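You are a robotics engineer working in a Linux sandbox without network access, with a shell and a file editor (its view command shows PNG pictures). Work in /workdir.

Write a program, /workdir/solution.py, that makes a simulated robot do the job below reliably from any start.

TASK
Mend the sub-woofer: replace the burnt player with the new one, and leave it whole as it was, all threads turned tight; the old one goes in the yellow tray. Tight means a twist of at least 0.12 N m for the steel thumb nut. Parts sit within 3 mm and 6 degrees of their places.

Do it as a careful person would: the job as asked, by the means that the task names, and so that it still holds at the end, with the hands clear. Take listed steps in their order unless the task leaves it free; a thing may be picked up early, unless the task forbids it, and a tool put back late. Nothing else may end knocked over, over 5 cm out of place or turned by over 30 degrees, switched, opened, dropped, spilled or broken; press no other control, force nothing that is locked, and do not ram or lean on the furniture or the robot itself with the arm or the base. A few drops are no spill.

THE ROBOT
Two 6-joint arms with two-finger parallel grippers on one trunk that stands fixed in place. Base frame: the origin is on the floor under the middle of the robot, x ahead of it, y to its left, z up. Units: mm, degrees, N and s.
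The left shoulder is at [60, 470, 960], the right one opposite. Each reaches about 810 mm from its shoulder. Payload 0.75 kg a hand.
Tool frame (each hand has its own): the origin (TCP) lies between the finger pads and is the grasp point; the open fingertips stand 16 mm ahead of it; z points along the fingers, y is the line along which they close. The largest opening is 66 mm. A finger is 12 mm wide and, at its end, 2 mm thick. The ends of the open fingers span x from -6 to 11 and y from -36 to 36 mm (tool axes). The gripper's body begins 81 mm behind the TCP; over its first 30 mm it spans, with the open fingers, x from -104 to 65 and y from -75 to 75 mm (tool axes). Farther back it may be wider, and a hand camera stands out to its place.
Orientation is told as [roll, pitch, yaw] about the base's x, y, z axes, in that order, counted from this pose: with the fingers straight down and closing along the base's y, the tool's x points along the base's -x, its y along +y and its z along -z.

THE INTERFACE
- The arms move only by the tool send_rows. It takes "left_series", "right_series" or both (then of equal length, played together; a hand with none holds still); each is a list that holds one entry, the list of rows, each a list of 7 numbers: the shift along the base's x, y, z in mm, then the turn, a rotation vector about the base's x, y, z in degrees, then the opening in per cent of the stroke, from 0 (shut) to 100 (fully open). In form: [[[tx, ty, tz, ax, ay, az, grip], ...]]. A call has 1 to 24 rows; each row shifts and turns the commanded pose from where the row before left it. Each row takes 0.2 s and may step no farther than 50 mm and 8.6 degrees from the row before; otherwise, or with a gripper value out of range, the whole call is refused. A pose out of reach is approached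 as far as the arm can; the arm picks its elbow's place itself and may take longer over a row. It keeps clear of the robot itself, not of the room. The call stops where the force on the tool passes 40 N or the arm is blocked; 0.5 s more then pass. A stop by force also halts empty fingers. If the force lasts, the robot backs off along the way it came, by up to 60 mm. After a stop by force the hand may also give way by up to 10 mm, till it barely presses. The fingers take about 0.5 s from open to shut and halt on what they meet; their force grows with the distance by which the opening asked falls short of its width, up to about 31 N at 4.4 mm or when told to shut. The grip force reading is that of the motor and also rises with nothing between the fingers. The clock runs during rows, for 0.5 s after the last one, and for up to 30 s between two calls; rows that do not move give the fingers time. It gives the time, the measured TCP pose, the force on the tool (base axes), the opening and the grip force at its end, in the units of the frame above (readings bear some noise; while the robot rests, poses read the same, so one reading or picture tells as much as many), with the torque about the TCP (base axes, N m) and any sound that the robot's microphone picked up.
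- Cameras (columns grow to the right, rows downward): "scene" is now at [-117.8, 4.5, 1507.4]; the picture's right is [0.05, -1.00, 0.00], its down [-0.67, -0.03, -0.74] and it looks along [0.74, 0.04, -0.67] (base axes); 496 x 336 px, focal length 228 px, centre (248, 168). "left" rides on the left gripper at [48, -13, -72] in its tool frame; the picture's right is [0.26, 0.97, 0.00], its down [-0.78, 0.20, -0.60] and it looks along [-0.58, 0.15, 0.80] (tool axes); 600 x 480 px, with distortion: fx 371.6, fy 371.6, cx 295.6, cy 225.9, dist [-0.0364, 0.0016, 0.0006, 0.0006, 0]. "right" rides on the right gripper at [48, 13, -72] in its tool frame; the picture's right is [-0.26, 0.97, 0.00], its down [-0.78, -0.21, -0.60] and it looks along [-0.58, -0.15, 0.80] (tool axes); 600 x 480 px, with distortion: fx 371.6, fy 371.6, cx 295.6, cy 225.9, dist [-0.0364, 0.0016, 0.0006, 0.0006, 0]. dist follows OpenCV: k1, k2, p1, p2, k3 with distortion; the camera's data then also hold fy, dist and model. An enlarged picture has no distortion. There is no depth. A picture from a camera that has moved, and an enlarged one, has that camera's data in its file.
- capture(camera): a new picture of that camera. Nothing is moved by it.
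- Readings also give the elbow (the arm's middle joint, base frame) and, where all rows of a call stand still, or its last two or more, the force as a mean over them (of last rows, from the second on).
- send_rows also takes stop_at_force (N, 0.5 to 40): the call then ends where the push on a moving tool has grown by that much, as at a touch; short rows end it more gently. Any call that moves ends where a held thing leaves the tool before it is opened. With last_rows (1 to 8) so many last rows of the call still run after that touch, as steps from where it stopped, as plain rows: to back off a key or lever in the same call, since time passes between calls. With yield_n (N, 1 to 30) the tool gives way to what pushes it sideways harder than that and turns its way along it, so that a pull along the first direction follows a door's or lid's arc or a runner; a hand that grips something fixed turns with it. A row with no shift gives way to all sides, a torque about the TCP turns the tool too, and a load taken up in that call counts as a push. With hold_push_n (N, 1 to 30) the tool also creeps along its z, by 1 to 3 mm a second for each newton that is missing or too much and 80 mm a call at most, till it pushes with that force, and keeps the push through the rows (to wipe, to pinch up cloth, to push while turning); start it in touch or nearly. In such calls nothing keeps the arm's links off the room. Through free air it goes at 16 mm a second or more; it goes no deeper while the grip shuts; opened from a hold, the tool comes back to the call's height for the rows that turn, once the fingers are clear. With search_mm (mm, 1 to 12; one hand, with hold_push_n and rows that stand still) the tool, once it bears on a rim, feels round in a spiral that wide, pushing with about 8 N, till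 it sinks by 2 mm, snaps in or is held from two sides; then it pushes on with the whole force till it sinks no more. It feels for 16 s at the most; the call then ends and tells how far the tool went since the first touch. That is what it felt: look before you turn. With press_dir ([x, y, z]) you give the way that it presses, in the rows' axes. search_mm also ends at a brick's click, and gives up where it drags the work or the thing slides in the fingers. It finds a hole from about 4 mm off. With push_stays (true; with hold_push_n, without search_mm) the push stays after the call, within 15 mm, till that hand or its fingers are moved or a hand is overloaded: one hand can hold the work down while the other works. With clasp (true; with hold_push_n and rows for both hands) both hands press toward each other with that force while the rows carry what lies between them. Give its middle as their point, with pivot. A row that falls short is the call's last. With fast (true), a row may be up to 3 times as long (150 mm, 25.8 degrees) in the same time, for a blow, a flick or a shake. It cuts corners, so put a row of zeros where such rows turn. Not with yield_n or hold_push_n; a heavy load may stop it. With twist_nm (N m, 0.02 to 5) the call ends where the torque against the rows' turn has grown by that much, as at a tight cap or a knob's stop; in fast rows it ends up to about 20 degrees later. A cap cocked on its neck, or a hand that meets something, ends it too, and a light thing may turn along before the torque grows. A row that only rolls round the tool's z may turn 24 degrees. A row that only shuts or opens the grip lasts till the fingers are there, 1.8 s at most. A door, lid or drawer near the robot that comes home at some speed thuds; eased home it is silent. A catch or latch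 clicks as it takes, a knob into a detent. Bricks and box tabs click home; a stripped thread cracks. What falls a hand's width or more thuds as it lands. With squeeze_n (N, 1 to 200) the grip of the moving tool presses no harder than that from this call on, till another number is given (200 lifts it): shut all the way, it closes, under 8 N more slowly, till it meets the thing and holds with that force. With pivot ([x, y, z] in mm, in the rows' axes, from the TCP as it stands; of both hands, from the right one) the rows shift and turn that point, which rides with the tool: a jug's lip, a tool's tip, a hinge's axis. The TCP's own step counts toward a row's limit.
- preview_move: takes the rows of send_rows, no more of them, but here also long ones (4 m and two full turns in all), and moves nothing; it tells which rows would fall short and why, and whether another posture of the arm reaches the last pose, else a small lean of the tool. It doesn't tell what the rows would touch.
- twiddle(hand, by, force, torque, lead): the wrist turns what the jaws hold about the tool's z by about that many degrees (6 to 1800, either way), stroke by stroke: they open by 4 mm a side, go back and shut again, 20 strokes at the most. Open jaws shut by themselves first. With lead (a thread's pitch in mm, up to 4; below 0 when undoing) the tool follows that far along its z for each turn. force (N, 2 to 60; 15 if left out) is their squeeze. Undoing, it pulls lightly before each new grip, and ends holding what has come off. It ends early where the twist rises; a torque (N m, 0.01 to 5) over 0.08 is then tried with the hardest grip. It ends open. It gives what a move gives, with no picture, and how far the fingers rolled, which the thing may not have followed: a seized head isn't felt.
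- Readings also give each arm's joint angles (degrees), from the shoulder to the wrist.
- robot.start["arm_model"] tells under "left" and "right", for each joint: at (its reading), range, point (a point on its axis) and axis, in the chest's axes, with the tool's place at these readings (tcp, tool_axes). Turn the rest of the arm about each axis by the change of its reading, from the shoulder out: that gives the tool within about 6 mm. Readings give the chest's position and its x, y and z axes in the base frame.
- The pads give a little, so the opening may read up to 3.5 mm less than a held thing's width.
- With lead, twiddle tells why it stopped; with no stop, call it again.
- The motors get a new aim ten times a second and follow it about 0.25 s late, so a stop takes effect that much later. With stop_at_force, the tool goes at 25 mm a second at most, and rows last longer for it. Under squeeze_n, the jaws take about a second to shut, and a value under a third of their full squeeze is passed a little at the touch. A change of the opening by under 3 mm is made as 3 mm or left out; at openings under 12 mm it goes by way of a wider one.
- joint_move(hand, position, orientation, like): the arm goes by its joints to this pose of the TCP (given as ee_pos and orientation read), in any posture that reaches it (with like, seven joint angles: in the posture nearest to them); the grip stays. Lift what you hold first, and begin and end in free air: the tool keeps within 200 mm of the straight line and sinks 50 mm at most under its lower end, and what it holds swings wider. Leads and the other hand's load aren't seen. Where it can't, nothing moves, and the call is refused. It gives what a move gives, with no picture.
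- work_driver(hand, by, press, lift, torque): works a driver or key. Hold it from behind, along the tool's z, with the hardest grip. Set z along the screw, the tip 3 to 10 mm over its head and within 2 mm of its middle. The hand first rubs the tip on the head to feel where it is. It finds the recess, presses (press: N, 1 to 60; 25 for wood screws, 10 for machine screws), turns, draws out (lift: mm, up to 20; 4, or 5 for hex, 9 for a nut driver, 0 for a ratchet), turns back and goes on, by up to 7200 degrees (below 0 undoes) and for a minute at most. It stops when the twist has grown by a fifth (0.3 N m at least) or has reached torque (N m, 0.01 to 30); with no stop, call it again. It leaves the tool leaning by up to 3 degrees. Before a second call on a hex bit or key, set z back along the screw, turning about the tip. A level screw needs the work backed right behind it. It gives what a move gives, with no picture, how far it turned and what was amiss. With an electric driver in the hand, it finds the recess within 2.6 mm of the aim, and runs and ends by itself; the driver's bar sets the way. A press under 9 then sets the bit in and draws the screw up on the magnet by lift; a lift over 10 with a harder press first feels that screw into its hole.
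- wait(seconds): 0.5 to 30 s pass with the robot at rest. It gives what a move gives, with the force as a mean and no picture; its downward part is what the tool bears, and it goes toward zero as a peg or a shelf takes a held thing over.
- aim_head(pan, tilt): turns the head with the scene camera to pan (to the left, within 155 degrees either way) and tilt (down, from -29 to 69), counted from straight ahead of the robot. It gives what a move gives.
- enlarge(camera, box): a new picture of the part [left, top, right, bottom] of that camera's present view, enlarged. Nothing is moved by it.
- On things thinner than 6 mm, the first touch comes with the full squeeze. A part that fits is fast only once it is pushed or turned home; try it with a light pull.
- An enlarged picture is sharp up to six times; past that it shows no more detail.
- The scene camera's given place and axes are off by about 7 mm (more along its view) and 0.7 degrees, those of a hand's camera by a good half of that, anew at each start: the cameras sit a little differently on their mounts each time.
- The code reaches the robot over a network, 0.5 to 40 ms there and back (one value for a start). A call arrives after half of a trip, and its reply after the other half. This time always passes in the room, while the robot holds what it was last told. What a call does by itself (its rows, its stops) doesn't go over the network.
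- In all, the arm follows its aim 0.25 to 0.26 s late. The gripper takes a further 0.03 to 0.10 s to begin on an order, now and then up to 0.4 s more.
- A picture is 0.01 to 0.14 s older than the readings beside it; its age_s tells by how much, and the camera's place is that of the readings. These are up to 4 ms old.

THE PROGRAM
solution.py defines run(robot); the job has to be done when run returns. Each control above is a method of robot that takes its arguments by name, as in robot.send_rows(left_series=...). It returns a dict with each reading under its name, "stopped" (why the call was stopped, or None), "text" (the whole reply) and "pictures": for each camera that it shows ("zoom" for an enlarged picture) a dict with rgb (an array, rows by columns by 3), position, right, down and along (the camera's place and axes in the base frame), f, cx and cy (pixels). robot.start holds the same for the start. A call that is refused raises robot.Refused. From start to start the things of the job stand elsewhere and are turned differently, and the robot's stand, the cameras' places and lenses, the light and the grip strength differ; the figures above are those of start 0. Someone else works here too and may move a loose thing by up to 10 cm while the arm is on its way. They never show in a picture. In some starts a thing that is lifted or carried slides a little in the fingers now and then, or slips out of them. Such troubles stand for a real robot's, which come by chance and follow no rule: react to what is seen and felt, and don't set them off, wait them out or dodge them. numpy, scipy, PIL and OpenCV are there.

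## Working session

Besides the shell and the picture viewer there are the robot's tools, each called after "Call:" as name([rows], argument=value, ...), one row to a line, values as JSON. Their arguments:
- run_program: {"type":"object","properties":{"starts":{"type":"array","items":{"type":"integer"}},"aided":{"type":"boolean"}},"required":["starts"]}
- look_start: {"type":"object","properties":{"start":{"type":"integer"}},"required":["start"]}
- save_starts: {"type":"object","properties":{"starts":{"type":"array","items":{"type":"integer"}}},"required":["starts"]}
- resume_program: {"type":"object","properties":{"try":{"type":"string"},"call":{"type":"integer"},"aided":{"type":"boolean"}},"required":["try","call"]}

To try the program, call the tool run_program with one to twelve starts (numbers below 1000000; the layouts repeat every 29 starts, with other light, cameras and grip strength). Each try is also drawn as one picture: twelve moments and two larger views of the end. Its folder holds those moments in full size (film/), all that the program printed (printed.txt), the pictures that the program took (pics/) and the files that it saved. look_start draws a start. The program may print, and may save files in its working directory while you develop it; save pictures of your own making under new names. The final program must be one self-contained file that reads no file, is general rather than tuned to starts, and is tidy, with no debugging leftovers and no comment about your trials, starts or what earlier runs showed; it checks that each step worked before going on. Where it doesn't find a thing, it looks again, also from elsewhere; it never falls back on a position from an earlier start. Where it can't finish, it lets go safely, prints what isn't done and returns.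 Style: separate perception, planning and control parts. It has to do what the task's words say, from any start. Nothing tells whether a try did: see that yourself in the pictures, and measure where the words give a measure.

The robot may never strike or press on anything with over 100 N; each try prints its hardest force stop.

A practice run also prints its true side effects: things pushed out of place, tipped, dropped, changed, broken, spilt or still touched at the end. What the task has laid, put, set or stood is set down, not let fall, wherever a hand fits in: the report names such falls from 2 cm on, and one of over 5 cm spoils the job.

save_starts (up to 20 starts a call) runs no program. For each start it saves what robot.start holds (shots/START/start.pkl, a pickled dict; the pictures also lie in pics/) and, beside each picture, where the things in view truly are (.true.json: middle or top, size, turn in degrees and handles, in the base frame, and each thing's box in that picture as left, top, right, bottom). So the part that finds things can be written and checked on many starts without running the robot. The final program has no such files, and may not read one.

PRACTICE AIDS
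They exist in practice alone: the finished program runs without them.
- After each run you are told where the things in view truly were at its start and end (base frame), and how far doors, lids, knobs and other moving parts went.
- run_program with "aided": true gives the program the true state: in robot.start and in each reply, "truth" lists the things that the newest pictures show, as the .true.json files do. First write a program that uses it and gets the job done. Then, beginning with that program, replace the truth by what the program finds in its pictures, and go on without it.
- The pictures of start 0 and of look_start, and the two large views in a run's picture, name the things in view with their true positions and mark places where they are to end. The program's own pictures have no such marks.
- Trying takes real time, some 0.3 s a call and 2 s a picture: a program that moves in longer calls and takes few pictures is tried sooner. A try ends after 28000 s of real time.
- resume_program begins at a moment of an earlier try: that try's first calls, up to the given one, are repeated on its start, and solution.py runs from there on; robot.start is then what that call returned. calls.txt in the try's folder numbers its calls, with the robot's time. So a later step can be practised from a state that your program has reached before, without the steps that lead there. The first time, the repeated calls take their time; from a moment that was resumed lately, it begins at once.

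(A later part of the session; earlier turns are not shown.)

```bash
cd /workdir; cat src/a_geometry.py src/d_world.py
```

```text
"""Mends a sub-woofer: takes off its knobs, face panel, thumb nuts and clamp frame, puts the burnt
player in the yellow tray, fits the new one, and builds it all up again.

Perception fits edge models of the parts to the pictures; the same fits gauge the arms' errors.
Planning picks arms, grasps and parking places on a height map of the table.
Control moves the hands by sight and by touch. The job, at the end of the file, ties them together."""
import re
from contextlib import contextmanager, suppress
from copy import copy

import cv2
import numpy as np
from scipy.spatial import cKDTree
from scipy.spatial.transform import Rotation

# ======================================================================================
# Geometry: poses are 4 x 4 matrices, lengths are in mm and angles in degrees
# ======================================================================================

UP = np.array([0., 0., 1.])
FINGERS_DOWN = np.diag([-1., 1., -1.])


def pose(rotation=None, place=(0, 0, 0)):
    T = np.eye(4)
    T[:3, 3] = place
    if rotation is not None:
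        T[:3, :3] = rotation
    return T


def shift(x=0., y=0., z=0.):
    return pose(None, (x, y, z))


def turn(vector):
    return cv2.Rodrigues(np.radians(np.asarray(vector, float)))[0]


def spin(angle):
    return pose(turn(angle * UP))


def motion(six):
    return pose(turn(six[3:6]), six[:3])


def inv(T):
    return pose(T[:3, :3].T, -T[:3, :3].T @ T[:3, 3])


def apply(T, points):
    return np.asarray(points, float) @ T[:3, :3].T + T[:3, 3]


def rotvec(T):
    return Rotation.from_matrix(T[:3, :3]).as_rotvec(degrees=True)


def gap(goal, now):
    """The shift and the turn, in world axes, that take one pose to the other."""
    return np.r_[goal[:3, 3] - now[:3, 3], rotvec(goal[:3, :3] @ now[:3, :3].T)]


def moved(T, six):
    """The pose shifted, and turned about its own origin, in world axes."""
    return pose(turn(six[3:]) @ T[:3, :3], T[:3, 3] + six[:3])


def norm(vector):
    return float(np.linalg.norm(vector))


def unit(vectors):
    vectors = np.asarray(vectors, float)
    return vectors / np.maximum(np.linalg.norm(vectors, axis=-1, keepdims=True), 1e-9)


def wrap(angle, period=360.):
    return (angle + period / 2) % period - period / 2


def heading(T):
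    return float(np.degrees(np.arctan2(T[1, 0], T[0, 0])))


def tilt(T):
    return float(np.degrees(np.arccos(np.clip(T[2, 2], -1, 1))))


def level(T):
    return shift(*T[:3, 3]) @ spin(heading(T))


def slope(T):
    """What a pose has beyond its place and heading; a slight tilt counts as none."""
    return inv(level(T)) @ T if tilt(T) > 3 else np.eye(4)


def grid(*axes):
    return np.stack(np.meshgrid(*axes, indexing="ij"), -1).reshape(-1, len(axes)).astype(float)


def ring(radius, count):
    angles = np.linspace(0, 2 * np.pi, count, endpoint=False)
    return radius * np.c_[np.cos(angles), np.sin(angles)]


# ======================================================================================
# The world as it is believed to be
# ======================================================================================

class Mishap(Exception):
    """A step did not go as expected."""


class NoRoom(Mishap):
    """No place was found for a thing, or no way to get it there."""


class Lost(Mishap):
    """A thing is not where it was believed to be."""

    def __init__(self, part):
        super().__init__(f"the {part.name} is not where it was expected")
        self.part = part


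class Part:
    """A loose thing, where it is, and how it is handled.

    It stands on the table or rides on a carrier: the sub-woofer or a hand. `hold` is the place
    of the fingertips on it, `width` the opening read there, `closings` the headings of the hand.
    It meets its mates `depth` above its `seat`, and if it is `plumb`, only an upright hand gets it on and off.
    The fingers shut no farther than `clench`, so that they pinch nothing else if it slips."""

    def __init__(self, name, shape, seat=(0, 0, 0), hold=(0, 0, 0), width=0., depth=0.,
                 closings=(0, 180), plumb=True, period=360, clearance=16, clench=0.):
        self.name, self.shape, self.seat = name, shape, shift(*seat)
        self.hold, self.width, self.depth = np.array(hold, float), width, depth
        self.closings, self.plumb = closings, plumb
        self.period = period  # it looks the same after this turn; 0 if it is round
        corners = np.concatenate(shape.corners)
        self.half, self.height = np.abs(corners[:, :2]).max(0), corners[:, 2].max()
        self.gape = min(width + clearance, 66.)
        self.clench = clench
        self.carrier, self.local, self.seated = None, None, False
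        self.leg, self.gripped = None, None  # the plan by which it was last taken, and its pose in the tool then

    @property
    def pose(self):
        return self.local if self.carrier is None else self.carrier.pose @ self.local

    @property
    def held(self):
        return self.carrier is not None and not isinstance(self.carrier, Part)

    @property
    def proud(self):
        """How far a seated part still is from being home."""
        return self.local[2, 3] - self.seat[2, 3]

    def place(self, T, carrier=None):
        self.local = T if carrier is None else inv(carrier.pose) @ T
        self.carrier, self.seated = carrier, False


class Woofer(Part):
    """The cabinet. Its place is part of the calibration, as the arms are gauged against it."""

    def __init__(self, calibration):
        super().__init__("sub-woofer", cabinet_shape(), hold=(*PORT, 143.3), width=57.4,
                         closings=range(0, 360, 10))
        self.calibration = calibration

    @property
    def pose(self):
        return self.calibration.box()

    @contextmanager
    def supposed_at(self, T):
        believed = self.calibration.state.copy()
        self.calibration.state[-4:-2] = T[:2, 3]
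        try:
            yield
        finally:
            self.calibration.state = believed


class Bench:
    """All the things of the job."""

    def __init__(self, calibration):
        self.woofer = Woofer(calibration)
        self.knobs = [Part(f"knob {n + 1}", knob_shape(), (*at, 143), (0, 0, 4), 17.1, 11, period=0)
                      for n, at in enumerate(SHAFTS)]
        self.panel = Part("face panel", panel_shape(), (0, 0, DECK), (*PORT, 32.3), 57.4, 15, (90, 270))
        self.nuts = [Part(f"thumb nut {n + 1}", nut_shape(), (*at, 125), (0, 0, 4), 19.4, 11, period=0)
                     for n, at in enumerate(STUDS)]
        self.frame = Part("clamp frame", frame_shape(), (*CRADLE, 119), (0, 0, .8), 36.8, 24, period=180,
                          clearance=8.5, clench=27)
        self.old, self.new = (Part(name, player_shape(new), (*CRADLE, DECK), (0, 0, 16), 20.9, 4, plumb=False)
                              for name, new in (("burnt player", False), ("new player", True)))
        self.tray = Part("yellow tray", tray_shape(), period=180)
        self.parts = [*self.knobs, self.panel, *self.nuts, self.frame, self.old]
        for part in self.parts:
            self.seat(part)
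        self.parts += [self.new, self.tray]
        self.hollow = Part("overturned face panel", hollow_shape(), hold=(104, 0, 15), width=1., closings=(90, 270),
                           clearance=35)
        self.flat = [self.panel, self.hollow, self.frame]
        self.ground = None  # a map of the table and of what else stands on it

    @property
    def table(self):
        return self.woofer.pose[2, 3]

    def seat(self, part, proud=0.):
        part.carrier, part.local, part.seated = self.woofer, shift(z=proud) @ part.seat, True

    def floors(self, part):
        """The heights over the table at which a part may have come to stand."""
        if part in (self.tray, self.panel) or self.ground is None:
            return [0]
        return [0, PANEL_TOP] if self.panel.seated else [0, DECK, PANEL_TOP - DECK]

    def footing(self, part):
        """A part's place, at the height of what it stands on."""
        x, y, z = part.pose[:3, 3]
        return np.array([x, y, min(self.table + np.array(self.floors(part)), key=lambda floor: abs(floor - z))])

    def on_table(self, part):
        return part.carrier is None and tilt(part.pose) < 8 and part.pose[2, 3] < self.table + 12

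    def may_rest(self, part, T):
        """Whether a part at this pose reaches down to the things on the table, or to the cabinet under it."""
        corners = apply(inv(self.woofer.pose) @ T, np.concatenate(part.shape.corners))
        aboard, lowest = (np.abs(corners[:, :2].mean(0)) < self.woofer.half + 20).all(), corners[:, 2].min()
        return -15 < lowest < 45 or aboard and lowest < PANEL_TOP + 20

    def off_seat(self, part, T=None):
        """The shift and the turn by which a part, or a pose of it, is out of its seat."""
        return gap(part.pose if T is None else T, self.woofer.pose @ part.seat)

    def assembly(self):
        """The cabinet with the parts that are in their seats, as one shape."""
        shape = Shape(2.).join(self.woofer.shape, (0, 0, 0))
        for part in self.parts:
            if part.seated:
                shape.join(part.shape, part.local[:3, 3])
        return shape

    def resting(self, but=None):
        """The things whose place is known and that no hand holds."""
        but = self.panel if but is self.hollow else but
        return [thing for thing in (self.woofer, *self.parts) if thing is not but and thing.pose is not None
                and (thing.carrier is None or thing.carrier is self.woofer and but is not self.woofer)]
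```

```bash
cd /workdir && cat src/g_plan.py src/k_job.py
```

```text
# ======================================================================================
# Planning
# ======================================================================================

CRUISE = 180.  # the height over the table that fingers and loads keep on their way
LEAST_SLACK, EASY_SLACK = 16., 55.  # an arm that is nearly stretched moves in jerks and misreads forces
STAND_FRONT = 256.  # the x behind which a lowered gripper meets the robot's own stand
LEANS = np.arange(-50, 51, 10)
TIPPING, DRAW_OUT = 62., (55., 45.)  # the slope at which the face panel is let go, and the hand's way out and up
FIT_FORCE, CABINET_WEIGHT = 25., 17.  # N
NUT_RESTS = [(-70., 3.), (-20., 3.)]  # where the nuts and the clamp frame wait in the open cabinet
FRAME_RESTS = np.array([shift(*PORT, TUBE_TOP) @ spin(angle) for angle in (0, 180)])


class Relief:
    """A map of heights over the table, to tell where hands and parts have room."""

    def __init__(self, bench, but=None, booked=()):
        self.table = bench.table
        self.heights = bench.ground.copy()
        for shape, T in [(thing.shape, thing.pose) for thing in bench.resting(but)] + list(booked):
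            for corners in shape.corners:
                corners, patch = apply(T, corners), np.zeros_like(self.heights)
                cv2.fillConvexPoly(patch, cv2.convexHull(map_cells(corners)), corners[:, 2].max() - self.table)
                np.maximum(self.heights, patch, out=self.heights)
        self._grown = {0: self.heights}

    def top(self, points, margin=0):
        """The greatest height within the margin of each point."""
        if margin not in self._grown:
            self._grown[margin] = cv2.dilate(self.heights, disc(margin))
        cells = map_cells(points)
        return self._grown[margin][cells[..., 1], cells[..., 0]]

    def has_room(self, part, poses, margin, level=0.):
        outline = grid(*[np.linspace(-half, half, int(half / 5) + 2) for half in part.half], [0])
        if not part.period:
            outline, margin = np.zeros((1, 3)), margin + part.half[0]
        heights = self.top(spread_out(poses, outline), margin)
        return (np.abs(heights - level) < 1).all(-1)

    def clears(self, arm, tools, opening, margin):
        """Which of the tool poses leave fingers, gripper and forearm clear of everything."""
        fingers, body = hand_points(opening)
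        wrist = arm.wrist(tools)[:, None]
        forearm = wrist + unit(arm.shoulder - wrist) * np.arange(0, 241, 40)[:, None]
        free = np.ones(len(tools), bool)
        for points, around, above in ((spread_out(tools, fingers), margin / 5, -4),
                                      (spread_out(tools, body), margin, 6), (forearm, 35, 35)):
            free &= (points[..., 2] - self.table - self.top(points, around) > above).all(-1)
        return free


def hand_points(opening):
    """Points on the fingers, and on the rail, the cameras and the wrist behind them (tool frame)."""
    fingers = np.array([(x, side * (opening / 2 + y), TIP - h)
                        for h in (0, 6, 13, 21, 30, 42, 55, 70, 85) for side in (-1, 1)
                        for x, y in ((-2.6 - .36 * h, 0), (7.2 + .2 * h, 0), (7.2 + .2 * h, 2 + .44 * h))])
    return fingers, np.r_[grid((-32, 0, 32), np.linspace(-75, 75, 9), (-81, -105)),
                          grid((-16, 16), np.linspace(-1, 1, 7) * (opening / 2 + 42), [-68]),
                          grid((-104, -85, -66, -48, 48, 65), (-28, 0, 28), (-81, -105, -130)),
                          grid((-36, 36), (-36, 36), (-130, -160, -190, -225))]


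def spread_out(poses, points):
    return np.einsum("nij,pj->npi", poses[:, :3, :3], points, optimize=True) + poses[:, None, :3, 3]


def grasps(part, leans=(0,), slides=(0,), rocks=(0,)):
    """The tool's poses on a part, and how much of a makeshift each is. The tool may lean
    about the closing line, be slid along the part, and be rocked about the part's length."""
    choices, poses = grid(part.closings, leans, slides, rocks), []
    for closing, lean, slide, rock in choices:
        rise = 4 * np.cos(np.radians(lean)) + 5 * abs(np.sin(np.radians(lean)))
        deeper = np.radians(abs(rock)) * part.width / 2
        poses.append(shift(*part.hold + (slide, 0, rise)) @ pose(turn((rock, 0, 0))) @ spin(closing)
                     @ pose(FINGERS_DOWN @ turn((0, lean, 0))) @ shift(-1.5, 0, 4 - TIP + deeper))
    return np.array(poses), np.abs(choices[:, 1:]) @ (1, 1, 2)


def within_reach(arm, tool, spare=8.):
    """The tool's pose, leaned about the fingertips as far as the arm needs to get there."""
    tip = shift(*apply(tool, TIP * UP))
    lean = tip @ pose(turn(.5 * np.cross(arm.outward(tip[:3, 3]), UP))) @ inv(tip)
    for _ in range(140):
        if arm.slack(tool) >= spare:
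            break
        tool = lean @ tool
    return tool


def leaning(arm, place, roll, lean, aside=0.):
    """The turn of a tool at a place: rolled from facing outward, then leaned outward or aside from that."""
    axis = turn(aside * UP) @ np.cross(arm.outward(place), UP)
    return turn(lean * axis) @ turn((arm.bearing(place) + roll) * UP) @ FINGERS_DOWN


def viewpoint(arm, mount, target, distance, roll=0., lean=0.):
    """A tool pose from which the hand's camera has the target in plain view."""
    sight = mount[:3, :3] @ unit((0, -.24, 1))
    for lean in np.arange(lean, 75, 2):
        R = leaning(arm, target, roll, lean)
        tool = pose(R, target - R @ (mount[:3, 3] + distance * sight))
        if arm.slack(tool) > 20:
            break
    return tool


def route(arm, start, goal, height):
    """Tool poses that lead up to the height, across, and down to the goal, a row apart."""
    def describe(tool):
        lean = turn(-arm.bearing(tool[:3, 3]) * UP) @ np.cross(-UP, tool[:3, 2])
        return np.r_[tool[:3, 3], unit(lean) * (180 - tilt(tool)), arm.roll(tool)]

    def build(state):
        return pose(turn(arm.bearing(state[:3]) * UP) @ turn(state[3:6]) @ turn(state[6] * UP) @ FINGERS_DOWN, state[:3])

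    corners = np.array([describe(start)] * 2 + [describe(goal)] * 2)
    corners[1:3, 2] = np.maximum(corners[1:3, 2], height)
    poses = []
    for here, there, pace in zip(corners, corners[1:], (20, 44, 20)):
        change = there - here
        swing = 10 * max(norm(gap(build(here + change * (share + .1)), build(here + change * share))[3:])
                         for share in (0, .45, .9))
        count = int(np.ceil(max(norm(change[:3]) / pace, swing / 8) - .01))
        poses += [within_reach(arm, build(here + change * (k + 1) / count)) for k in range(count)]
        poses += poses[-1:]
    return poses


class Leg:
    """One pick and place: which arm takes the part, as standing how, by which grasp, to where."""

    def __init__(self, side, stance, grasp, makeshift, target, last):
        self.side, self.stance, self.grasp, self.makeshift = side, stance, grasp, makeshift
        self.target, self.last = target, last


class Planner:
    def __init__(self, bench, arms):
        self.bench, self.arms = bench, arms
        self.sides = list(arms)
        self.worker = None  # the arm that takes the sub-woofer apart
        self.booked = {}  # the parking place of each part
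        self.shunned = []  # tool poses at which a grasp has failed

    def costs(self, part, poses, choice, relief, spare=0.):
        """What it costs to hold a part at each pose, by arm and grasp; infinite where it can't be."""
        holds, makeshift = choice
        tools = np.asarray(poses).reshape(-1, 1, 4, 4) @ holds
        raised = tools.copy()
        raised[..., 2, 3] = np.minimum(tools[..., 2, 3] + 100, relief.table + CRUISE + 2 * TIP)
        alike = [np.abs(tools - tool)[..., :3, :] < (.1, .1, .1, 8) for tool in self.shunned]
        failures = sum(same.all((-1, -2)) + .6 * same[..., 3].all(-1) for same in alike)
        costs = np.full((len(tools), len(self.arms), len(holds)), np.inf)
        for index, arm in enumerate(self.arms.values()):
            roll, slack = np.abs(arm.roll(tools)), arm.slack(shift(z=part.depth + 15) @ tools)
            near = np.linalg.norm((arm.wrist(tools) - arm.shoulder)[..., :2], axis=-1)
            fine = (slack > LEAST_SLACK + spare) & (roll < 135 - spare) & (near > 215 + spare)
            fine &= tools[..., 0, 3] - 80 * tools[..., 0, 2] > STAND_FRONT + spare
            fine &= np.abs(arm.bend(raised) - 65) < 45 - min(spare, 0) / 2
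            if fine.any():
                fine[fine] = relief.clears(arm, tools[fine], part.gape, 10 + spare)
            price = makeshift + (roll / 30) ** 2 + np.maximum(EASY_SLACK - slack, 0) + 50 * failures
            costs[:, index] = np.where(fine, price, np.inf)
        return costs

    def stances(self, part):
        """Turns of a part that don't matter, or that the closing fingers will give it, and their costs."""
        if part.seated:
            return [(np.eye(4), 0)]
        if not part.period:
            return [(spin(angle), 25 * bool(angle) + abs(angle) / 3) for angle in range(-90, 90, 15)]
        if not part.plumb:
            middle = shift(z=part.height * 2 / 3)
            return [(middle @ spin(swing) @ pose(turn((rock, 0, 0))) @ inv(middle), 8 * abs(rock) + 5 * abs(swing))
                    for rock, swing in grid((0, -8, 8, -16, 16, -24, 24), (0, -15, 15))]
        return [(np.eye(4), 0)]

    def booked_relief(self, part):
        return Relief(self.bench, part, [(other.shape, T) for other, T in self.booked.items() if other is not part])

    def free_spots(self, part, headings, margin, pitch=15):
        """The poses on the bare table where a part has room, also from the places booked for others.
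        The clamp frame has its rest in the open cabinet as well."""
        relief = self.booked_relief(part)
        places = grid(np.arange(*MAP_X, pitch), np.arange(*MAP_Y, pitch), [self.bench.table])
        places = places[relief.top(places, margin) == 0]
        poses = np.array([shift(*place) @ spin(angle) for place in places for angle in headings]).reshape(-1, 4, 4)
        poses = poses[relief.has_room(part, poses, margin)]
        if part is self.bench.frame and not self.bench.panel.seated:
            return np.r_[poses, self.bench.woofer.pose @ FRAME_RESTS]
        return poses

    def choice(self, part, relief):
        """The grasps worth weighing for a part; the last is the one by which a hand holds it, if one does."""
        choices = [grasps(part, LEANS)]
        if part is self.bench.hollow:
            holds = grasps(part, (-60, -50, -20, 0, 20, 50, 60), (0, -2 * part.hold[0]))[0]
            choices = [(holds, np.zeros(len(holds)))]
        if part.held:
            choices.append(([part.leg.grasp], [part.leg.makeshift]))
        elif part is self.bench.frame and not part.seated:
            more = grasps(part, LEANS, (0, -12, 12, -24, 24, -36, 36, -50, 50), (0, -8, 8, -16, 16))
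            best = self.taking_costs(part, [part.pose], more, relief).min((0, 1)).argsort()[:12]
            choices.append([column[best] for column in more])
        return [np.concatenate(column) for column in zip(*choices)]

    def eased_costs(self, *question):
        return np.minimum(self.costs(*question), self.costs(*question, -6) + 60)

    def taking_costs(self, part, *question):
        """The loose clamp frame may lie among the parts on the deck; it is best taken where there is room to spare."""
        costs = self.eased_costs(part, *question)
        if part is self.bench.frame and not part.seated:
            costs += 150 * np.isinf(self.costs(part, *question, 10))
        return costs

    def leg(self, part, goals, prices=0.):
        """The first leg of the cheapest way to one of the goals, if need be by way of the table."""
        relief, goals = Relief(self.bench, part), np.reshape(goals, (-1, 4, 4))
        holds, makeshift = choice = self.choice(part, relief)
        turns, turn_costs = map(np.array, zip(*self.stances(part)))
        take = self.taking_costs(part, part.pose @ turns, choice, relief) + turn_costs[:, None, None]
        direct = self.eased_costs(part, goals, choice, relief) + np.reshape(prices, (-1, 1, 1))
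        if part.plumb:
            take[..., (makeshift > 0) & part.seated] = np.inf
            direct[..., (makeshift > 0) & any(norm(self.bench.off_seat(part, goal)[:3]) < 10 for goal in goals[:1])] = np.inf
        if part.held:
            take[:] = np.inf
            take[0, self.sides.index(part.leg.side), -1] = 0
        put, targets = direct, goals
        for bearable, margin, spare, pitch in ((120, 25, 8, 25), (500, 13, 0, 15)):
            if len(goals) and (take.min(0) + put.min(0)).min() > bearable:
                spots = self.free_spots(part, range(0, 360, 20 if part.period else 45), margin, pitch)
                stop, targets = self.costs(part, spots, choice, relief, spare), np.r_[goals, spots]
                for _ in range(2):
                    put = np.r_[direct, stop + (stop + put.min(0)).min((1, 2), keepdims=True) + 80]
        total = take.min(0) + put.min(0, initial=np.inf)
        if not np.isfinite(total.min()):
            raise NoRoom(f"no way was found to move the {part.name}")
        arm, grasp = np.unravel_index(total.argmin(), total.shape)
        stance, target = take[:, arm, grasp].argmin(), put[:, arm, grasp].argmin()
        return Leg(self.sides[arm], turns[stance], holds[grasp], makeshift[grasp], targets[target], target < len(goals))

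    def waypoints(self, part, target):
        """The wide face panel goes straight over the cabinet's edge, and is turned only above the table.
        The clamp frame goes straight across the player's side, and lengthwise only over the middle of the deck."""
        box = self.bench.woofer.pose
        near, far = sorted((inv(box) @ T for T in (part.pose, target)), key=lambda T: norm(T[:2, 3] - part.seat[:2, 3]))
        if part is self.bench.panel and norm(near[:2, 3]) < 30 and abs(heading(far)) > 25:
            return [box @ shift(*far[:2, 3], CRUISE)]
        if part is self.bench.frame and norm(near[:2, 3] - CRADLE) < 15 and norm(far[:2, 3] - PORT) < 15:
            return [box @ shift(y=PORT[1] - CRADLE[1]) @ near]
        return []

    def tipping_places(self):
        """The poses, on a long edge, from which the overturned face panel tips face up onto the bare table,
        and what it costs to draw the hand out from under it there."""
        hollow, relief = self.bench.hollow, Relief(self.bench, self.bench.panel)
        self.booked.clear()
        spots = self.free_spots(hollow, heading(hollow.pose) + np.arange(-60, 61, 15), 10, 20)
        poses, drawn = [], []
        for side in (-1, 1):
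            edge = shift(y=side * hollow.half[1])
            tipped = edge @ pose(turn((-side * TIPPING, 0, 0))) @ inv(edge) @ OVERTURN
            poses += list(spots @ tipped)
            drawn += list(spots @ shift(0, -side * DRAW_OUT[0], DRAW_OUT[1]) @ tipped)
        costs = self.eased_costs(hollow, drawn, self.choice(hollow, relief), relief).min((1, 2))
< truncated 55 characters > T in poses]
        return np.reshape(poses, (-1, 4, 4))[np.isfinite(costs)], costs[np.isfinite(costs)]

    def deepened(self, arm, part, hold):
        """A grasp that goes past the underside of the thin clamp frame, as far as there is room."""
        if part is not self.bench.frame:
            return hold
        holds = np.array([hold @ shift(z=depth) for depth in (4.5, 2, 0)])
        free = Relief(self.bench, part).clears(arm, shift(z=-3) @ part.pose @ holds[:-1], part.gape, 4)
        return holds[np.argmax([*free, True])]

    def book(self, part, cramped=True):
        """Books a place on the table for a seated part, near its seat and well clear of other things."""
        relief = self.booked_relief(part)
        seat = self.bench.woofer.pose @ part.seat
        tools = shift(z=part.depth + 15) @ seat @ grasps(part)[0]
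        usable = np.array([(arm.slack(tools) > LEAST_SLACK) & (abs(arm.roll(tools)) < 125) & (side == self.worker)
                           for side, arm in self.arms.items()])
        for margin, spare, pitch in ((26, 12, 15), (20, 8, 15), (13, 2, 10), (10, -2, 7.5))[:4 if cramped else 2]:
            spots = self.free_spots(part, heading(seat) + np.arange(-120, 121, 2 * pitch), margin, pitch)
            if part is self.bench.panel and margin >= 20:  # no leaning hand could fetch it if it were pushed away
                spots = spots[self.arms[self.worker].slack(spots @ grasps(part)[0][0]) > 120]
            costs = np.where(usable, self.costs(part, spots, grasps(part), relief, spare), np.inf).min((1, 2))
            costs += [norm(gap(spot, seat)) / 5 + max(STAND_FRONT + 80 - apply(spot, part.hold)[0], 0) / 2 for spot in spots]
            if np.isfinite(costs).any():
                self.booked[part] = spots[costs.argmin()]
                return self.booked[part]
        raise NoRoom(f"there is no room on the table for the {part.name}")

    def slide_is_free(self, goals, margin):
        woofer, relief = self.bench.woofer, Relief(self.bench, self.bench.woofer)
        free = relief.has_room(woofer, goals, margin)
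        for share in (.3, .6):
            free &= relief.has_room(woofer, share * goals + (1 - share) * woofer.pose, 0)
        return free

    def working_place(self, wanted):
        """The nearest place for the sub-woofer where the arm with more room reaches every part
        upright and with the slack wanted, and that leaves room for the face panel."""
        bench, box = self.bench, self.bench.woofer.pose
        if self.worker is None:
            spots = self.free_spots(bench.frame, (0, 90), 30) @ grasps(bench.frame)[0][0]
            self.worker = max(self.arms, key=lambda side: np.sum(self.arms[side].slack(spots) > 30))
        tools = np.array([shift(z=part.depth + 15) @ part.seat @ grasps(part)[0][0]
                          for part in (bench.panel, bench.frame, *bench.knobs, *bench.nuts)])
        steps = sorted(grid(np.arange(-200, 201, 5), np.arange(-200, 201, 5)), key=norm)
        places = np.array([shift(*step) @ box for step in steps])
        slack = self.arms[self.worker].slack(places[:, None] @ tools).min(1)
        if slack[0] > max(wanted - 15, LEAST_SLACK + 4):
            places = places[:1]
        else:
            places = places[np.abs(slack - wanted) < 3]
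            places = places[self.slide_is_free(places, 18)]
        for place in places[:25:8]:
            with bench.woofer.supposed_at(place), suppress(NoRoom):
                self.book(bench.panel, cramped=wanted < 2 * LEAST_SLACK)
                self.booked[bench.woofer] = place
                return place
        raise NoRoom("the sub-woofer can't be brought within reach")

    def slide(self, goal):
        """The arm and the grasp on the port's ring by which to slide the sub-woofer to the goal."""
        woofer, choice = self.bench.woofer, grasps(self.bench.woofer, LEANS)
        costs = (self.costs(woofer, [woofer.pose], choice, Relief(self.bench))
                 + self.costs(woofer, [goal], choice, Relief(self.bench, woofer)))[0]
        if not np.isfinite(costs.min()):
            raise Mishap("the sub-woofer is out of reach")
        arm, grasp = np.unravel_index(costs.argmin(), costs.shape)
        return self.sides[arm], choice[0][grasp]

    def steadying(self, arm, part, puller):
        """The pose of shut fingers that best keeps the cabinet from tipping while another tool pulls at a part."""
        if part is self.bench.panel:
            spots = grid(CRADLE[0] + np.arange(-10, 23, 4), [CRADLE[1]], [PANEL_TOP + 1])
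        else:
            spots = grid(np.arange(-90, 21, 10), (-60, -15, 0, 15), [PANEL_TOP])
        edges, distances = np.r_[np.eye(2), -np.eye(2)], np.tile(self.bench.panel.half, 2)
        tipping = FIT_FORCE * (distances + edges @ apply(part.seat, part.hold)[:2]) - CABINET_WEIGHT * distances
        tools, costs = [], []
        for spot in spots:
            place = apply(self.bench.woofer.pose, spot)
            for roll, lean, aside in grid((-45, 0, 45), (50, 56, 62), (-25, 25)):
                R = leaning(arm, place, roll - aside, lean, aside)
                lowest = min(grid((-2.6, 7.2), (-2, 2), [TIP]), key=lambda corner: R[2] @ corner)
                tools.append(pose(R, place - R @ lowest))
                costs.append((tipping / (distances + edges @ spot[:2])).max() + lean / 10)
        tools, other = np.array(tools), cKDTree(apply(puller, np.concatenate(hand_points(part.width))))
        swept = np.concatenate([points - back * UP for points in hand_points(0) for back in (0, 40, 80)])
        room = other.query(spread_out(shift(z=10) @ tools, swept), distance_upper_bound=45)[0].min(1)
        fine = (room > 22) & (arm.slack(tools) > LEAST_SLACK) & (arm.bend(tools) > 20)
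        fine &= Relief(self.bench).clears(arm, shift(z=2) @ tools, 0, 10)
        if not fine.any():
            raise Mishap("the other hand can't hold the sub-woofer down")
        costs += np.maximum(40 - room, 0) + 5 * np.maximum(25 - arm.slack(tools), 0)
        if part is self.bench.panel:  # it jumps up as it comes free, so no finger should lie flat over it
            costs += 100 * (np.abs(tools[:, 2, 1]) > .7)
        return tools[np.where(fine, costs, np.inf).argmin()]


# ======================================================================================
# The job
# ======================================================================================

ATTEMPTS = 10


class Job:
    def __init__(self, robot):
        arms = {side: Kinematics(robot.start, side) for side in ("left", "right")}
        calibration = Calibration(arms, shift(z=TABLE_GUESS))
        self.bench = Bench(calibration)
        self.hands = {side: Hand(robot, side, calibration) for side in arms}
        self.eyes = Eyes(robot, self.bench, self.hands, calibration)
        self.planner = Planner(self.bench, arms)
        self.skills = Skills(self.bench, self.hands, self.eyes, self.planner)
        self.home = None

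    def steps(self):
        bench = self.bench
        first, second = bench.nuts
        return [("find the things", self.survey, ()),
                ("bring the sub-woofer within reach", self.make_room, ()),
                *[(f"pull off {knob.name}", self.park, (knob,)) for knob in bench.knobs],
                ("lift off the face panel", self.park, (bench.panel,)),
                *[(f"undo {nut.name}", self.remove_nut, (nut, rest)) for nut, rest in zip(bench.nuts, NUT_RESTS)],
                ("lift off the clamp frame", self.remove_frame, ()),
                ("put the burnt player in the tray", self.discard, ()),
                ("put in the new player", self.insert, (bench.new,)),
                ("put back the clamp frame", self.insert, (bench.frame,)),
                (f"screw on {first.name}", self.screw_on, (first, False)),
                (f"screw on {second.name}", self.screw_on, (second, True)),
                *[(f"tighten {nut.name}", self.screw_on, (nut, True)) for nut in bench.nuts],
                ("press the face panel home", self.push_on, (bench.panel, (12, 0, 32))),
                *[(f"press {knob.name} home", self.push_on, (knob, knob.height * UP)) for knob in bench.knobs],
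                ("slide the sub-woofer back", self.slide_back, ())]

    def attempt(self, step, *arguments):
        """Does a step; after a mishap it backs off, looks for what has gone, and tries again."""
        trouble = None
        for _ in range(ATTEMPTS):
            try:
                if trouble:
                    print(f"Trying again: {trouble}.")
                    for hand in self.hands.values():
                        hand.withdraw()
                if isinstance(trouble, Lost):
                    self.eyes.find_again(trouble.part)
                if tilt(self.bench.panel.pose) > 90:
                    self.skills.turn_over()
                return step(*arguments)
            except Mishap as mishap:
                trouble = mishap
        raise trouble

    def give_up(self):
        """Sets down what is held, and takes the hands clear."""
        for hand in self.hands.values():
            with suppress(Mishap):
                hand.withdraw()
                if hand.load:
                    self.skills.put_aside(hand.load)
            with suppress(Mishap):
                hand.retire()

    # ---- the steps

    def survey(self):
        self.eyes.survey()
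        self.home = self.bench.woofer.pose

    def make_room(self):
        woofer = self.bench.woofer
        self.eyes.review(woofer.pose[:3, 3])
        for slack in np.linspace(EASY_SLACK, LEAST_SLACK + 12, 4):
            with suppress(NoRoom):
                place = self.unhindered(lambda: self.planner.working_place(slack))
                return self.skills.slide(place) if norm(gap(place, woofer.pose)) > 5 else None
        raise NoRoom("the sub-woofer can't be brought within reach")

    def unhindered(self, plan):
        """Books places by a plan. If only the new player stands in its way, that is moved aside."""
        new = self.bench.new
        self.planner.booked.clear()
        if new.carrier is not None:
            return plan()
        with suppress(NoRoom):
            return plan()
        place, new.local = new.local, None
        try:
            result = plan()
        finally:
            new.local = place
        spots = self.planner.free_spots(new, range(0, 360, 30), 20, 20)
        self.lay(new, None, spots, [max(350 - norm(gap(spot, self.bench.woofer.pose)[:2]), 0) / 3 for spot in spots])
        return result

    def lay(self, part, base, places, prices=0., loosen=None):
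        hand, target = self.skills.bring(part, lambda: base.pose @ np.array(places) if base else places, prices, loosen)
        self.skills.set_down(hand, base, target)
        return hand

    def park(self, part):
        """Pulls a push fit off and lays it on the table, leaving room for the face panel."""
        def book():
            return [self.planner.book(other) for other in dict.fromkeys((self.bench.panel, part))][-1]

        if not self.bench.on_table(part):
            self.eyes.review(self.unhindered(book)[:3, 3])
            self.lay(part, None, [self.unhindered(book)], loosen=self.skills.unplug)

    def remove_nut(self, nut, rest):
        places = [shift(*rest, DECK) @ spin(angle) for angle in (-90, 90)]
        self.lay(nut, self.bench.woofer, places, loosen=self.skills.unscrew)

    def remove_frame(self):
        if not self.bench.on_table(self.bench.frame):
            self.lay(self.bench.frame, self.bench.woofer, FRAME_RESTS, (0, 15))

    def discard(self):
        old, tray, angles = self.bench.old, self.bench.tray, grid((0, 180), (0, -15, 15, -30, 30))
        self.eyes.review(tray.pose[:3, 3])
        hand = self.lay(old, tray, [shift(z=TRAY_FLOOR) @ spin(angle) for angle in angles.sum(1)], np.abs(angles[:, 1]))
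        self.eyes.locate(hand, tray)
        corners = apply(inv(tray.pose) @ old.pose, np.concatenate(old.shape.corners))
        if (np.abs(corners[:, :2]) > tray.half + 5).any():
            raise Mishap("the burnt player is not in the tray")

    def insert(self, part):
        if not part.seated:
            angles = np.arange(0, 360, part.period)
            hand = self.skills.mate(part, [part.seat @ spin(angle) for angle in angles], part.depth, 2, angles / 12)
            self.skills.release(hand, self.bench.woofer)
            self.check_seat(hand, part)

    def push_on(self, part, spot):
        """Presses a push fit home: in the grip, and if that is not enough, with the fingertips on a spot."""
        with suppress(NoRoom):
            self.park(part)  # where an earlier attempt has gone wrong
        if part is self.bench.panel and not part.held:  # it hides the sub-woofer from the hand that carries it
            self.eyes.inspect(self.skills.call_hand(self.planner.worker))
        hand = self.skills.mate(part, [part.seat], part.depth, 5)
        home = hand.press(26)
        self.skills.release(hand, self.bench.woofer)
        self.check_seat(hand, part)
        if not home and not self.skills.push_home(hand, part, spot):
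            raise Mishap(f"the {part.name} does not go home")

    def check_seat(self, hand, part):
        if part is self.bench.panel:
            self.bench.seat(part)
        self.eyes.confirm(hand, part)
        error = self.bench.off_seat(part)
        aside = norm(error[:2]) + min(error[2], 0) / 2  # a slanting view mixes up height and place
        if aside > 2.5 or abs(error[2]) > 5 or part.period and abs(wrap(error[5], part.period)) > 5:
            raise Mishap(f"the {part.name} does not sit in its place")
        self.bench.seat(part)

    def screw_on(self, nut, tight):
        skills = self.skills
        if nut.seated:
            leg = self.planner.leg(nut, [nut.pose])
            hand, hold = skills.call_hand(leg.side), leg.grasp
            skills.grasp(hand, nut, spin(-STROKE_TURN / 2) @ hold)
            hand.ease()
        else:
            hand, hold = skills.start_nut(nut)
        if nut.proud:
            skills.spin_nut(hand, nut, hold, -nut.proud / THREAD_PITCH)
        if tight:
            print(f"Tightened {nut.name} to {skills.tighten(hand, nut, hold):.2f} N m.")
        skills.let_go(hand, nut)

    def slide_back(self):
        if norm(gap(self.home, self.bench.woofer.pose)) > 15:
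            self.eyes.review(self.home[:3, 3])
            self.skills.slide(self.home)
        for hand in self.hands.values():
            hand.retire()


def run(robot):
    job = Job(robot)
    steps = job.steps()
    for index, (_, step, arguments) in enumerate(steps):
        try:
            job.attempt(step, *arguments)
        except Exception as trouble:
            job.give_up()
            print(f"Stopped: {trouble}. Not done: {'; '.join(name for name, _, _ in steps[index:])}.")
            return
    print("The sub-woofer is mended.")
```

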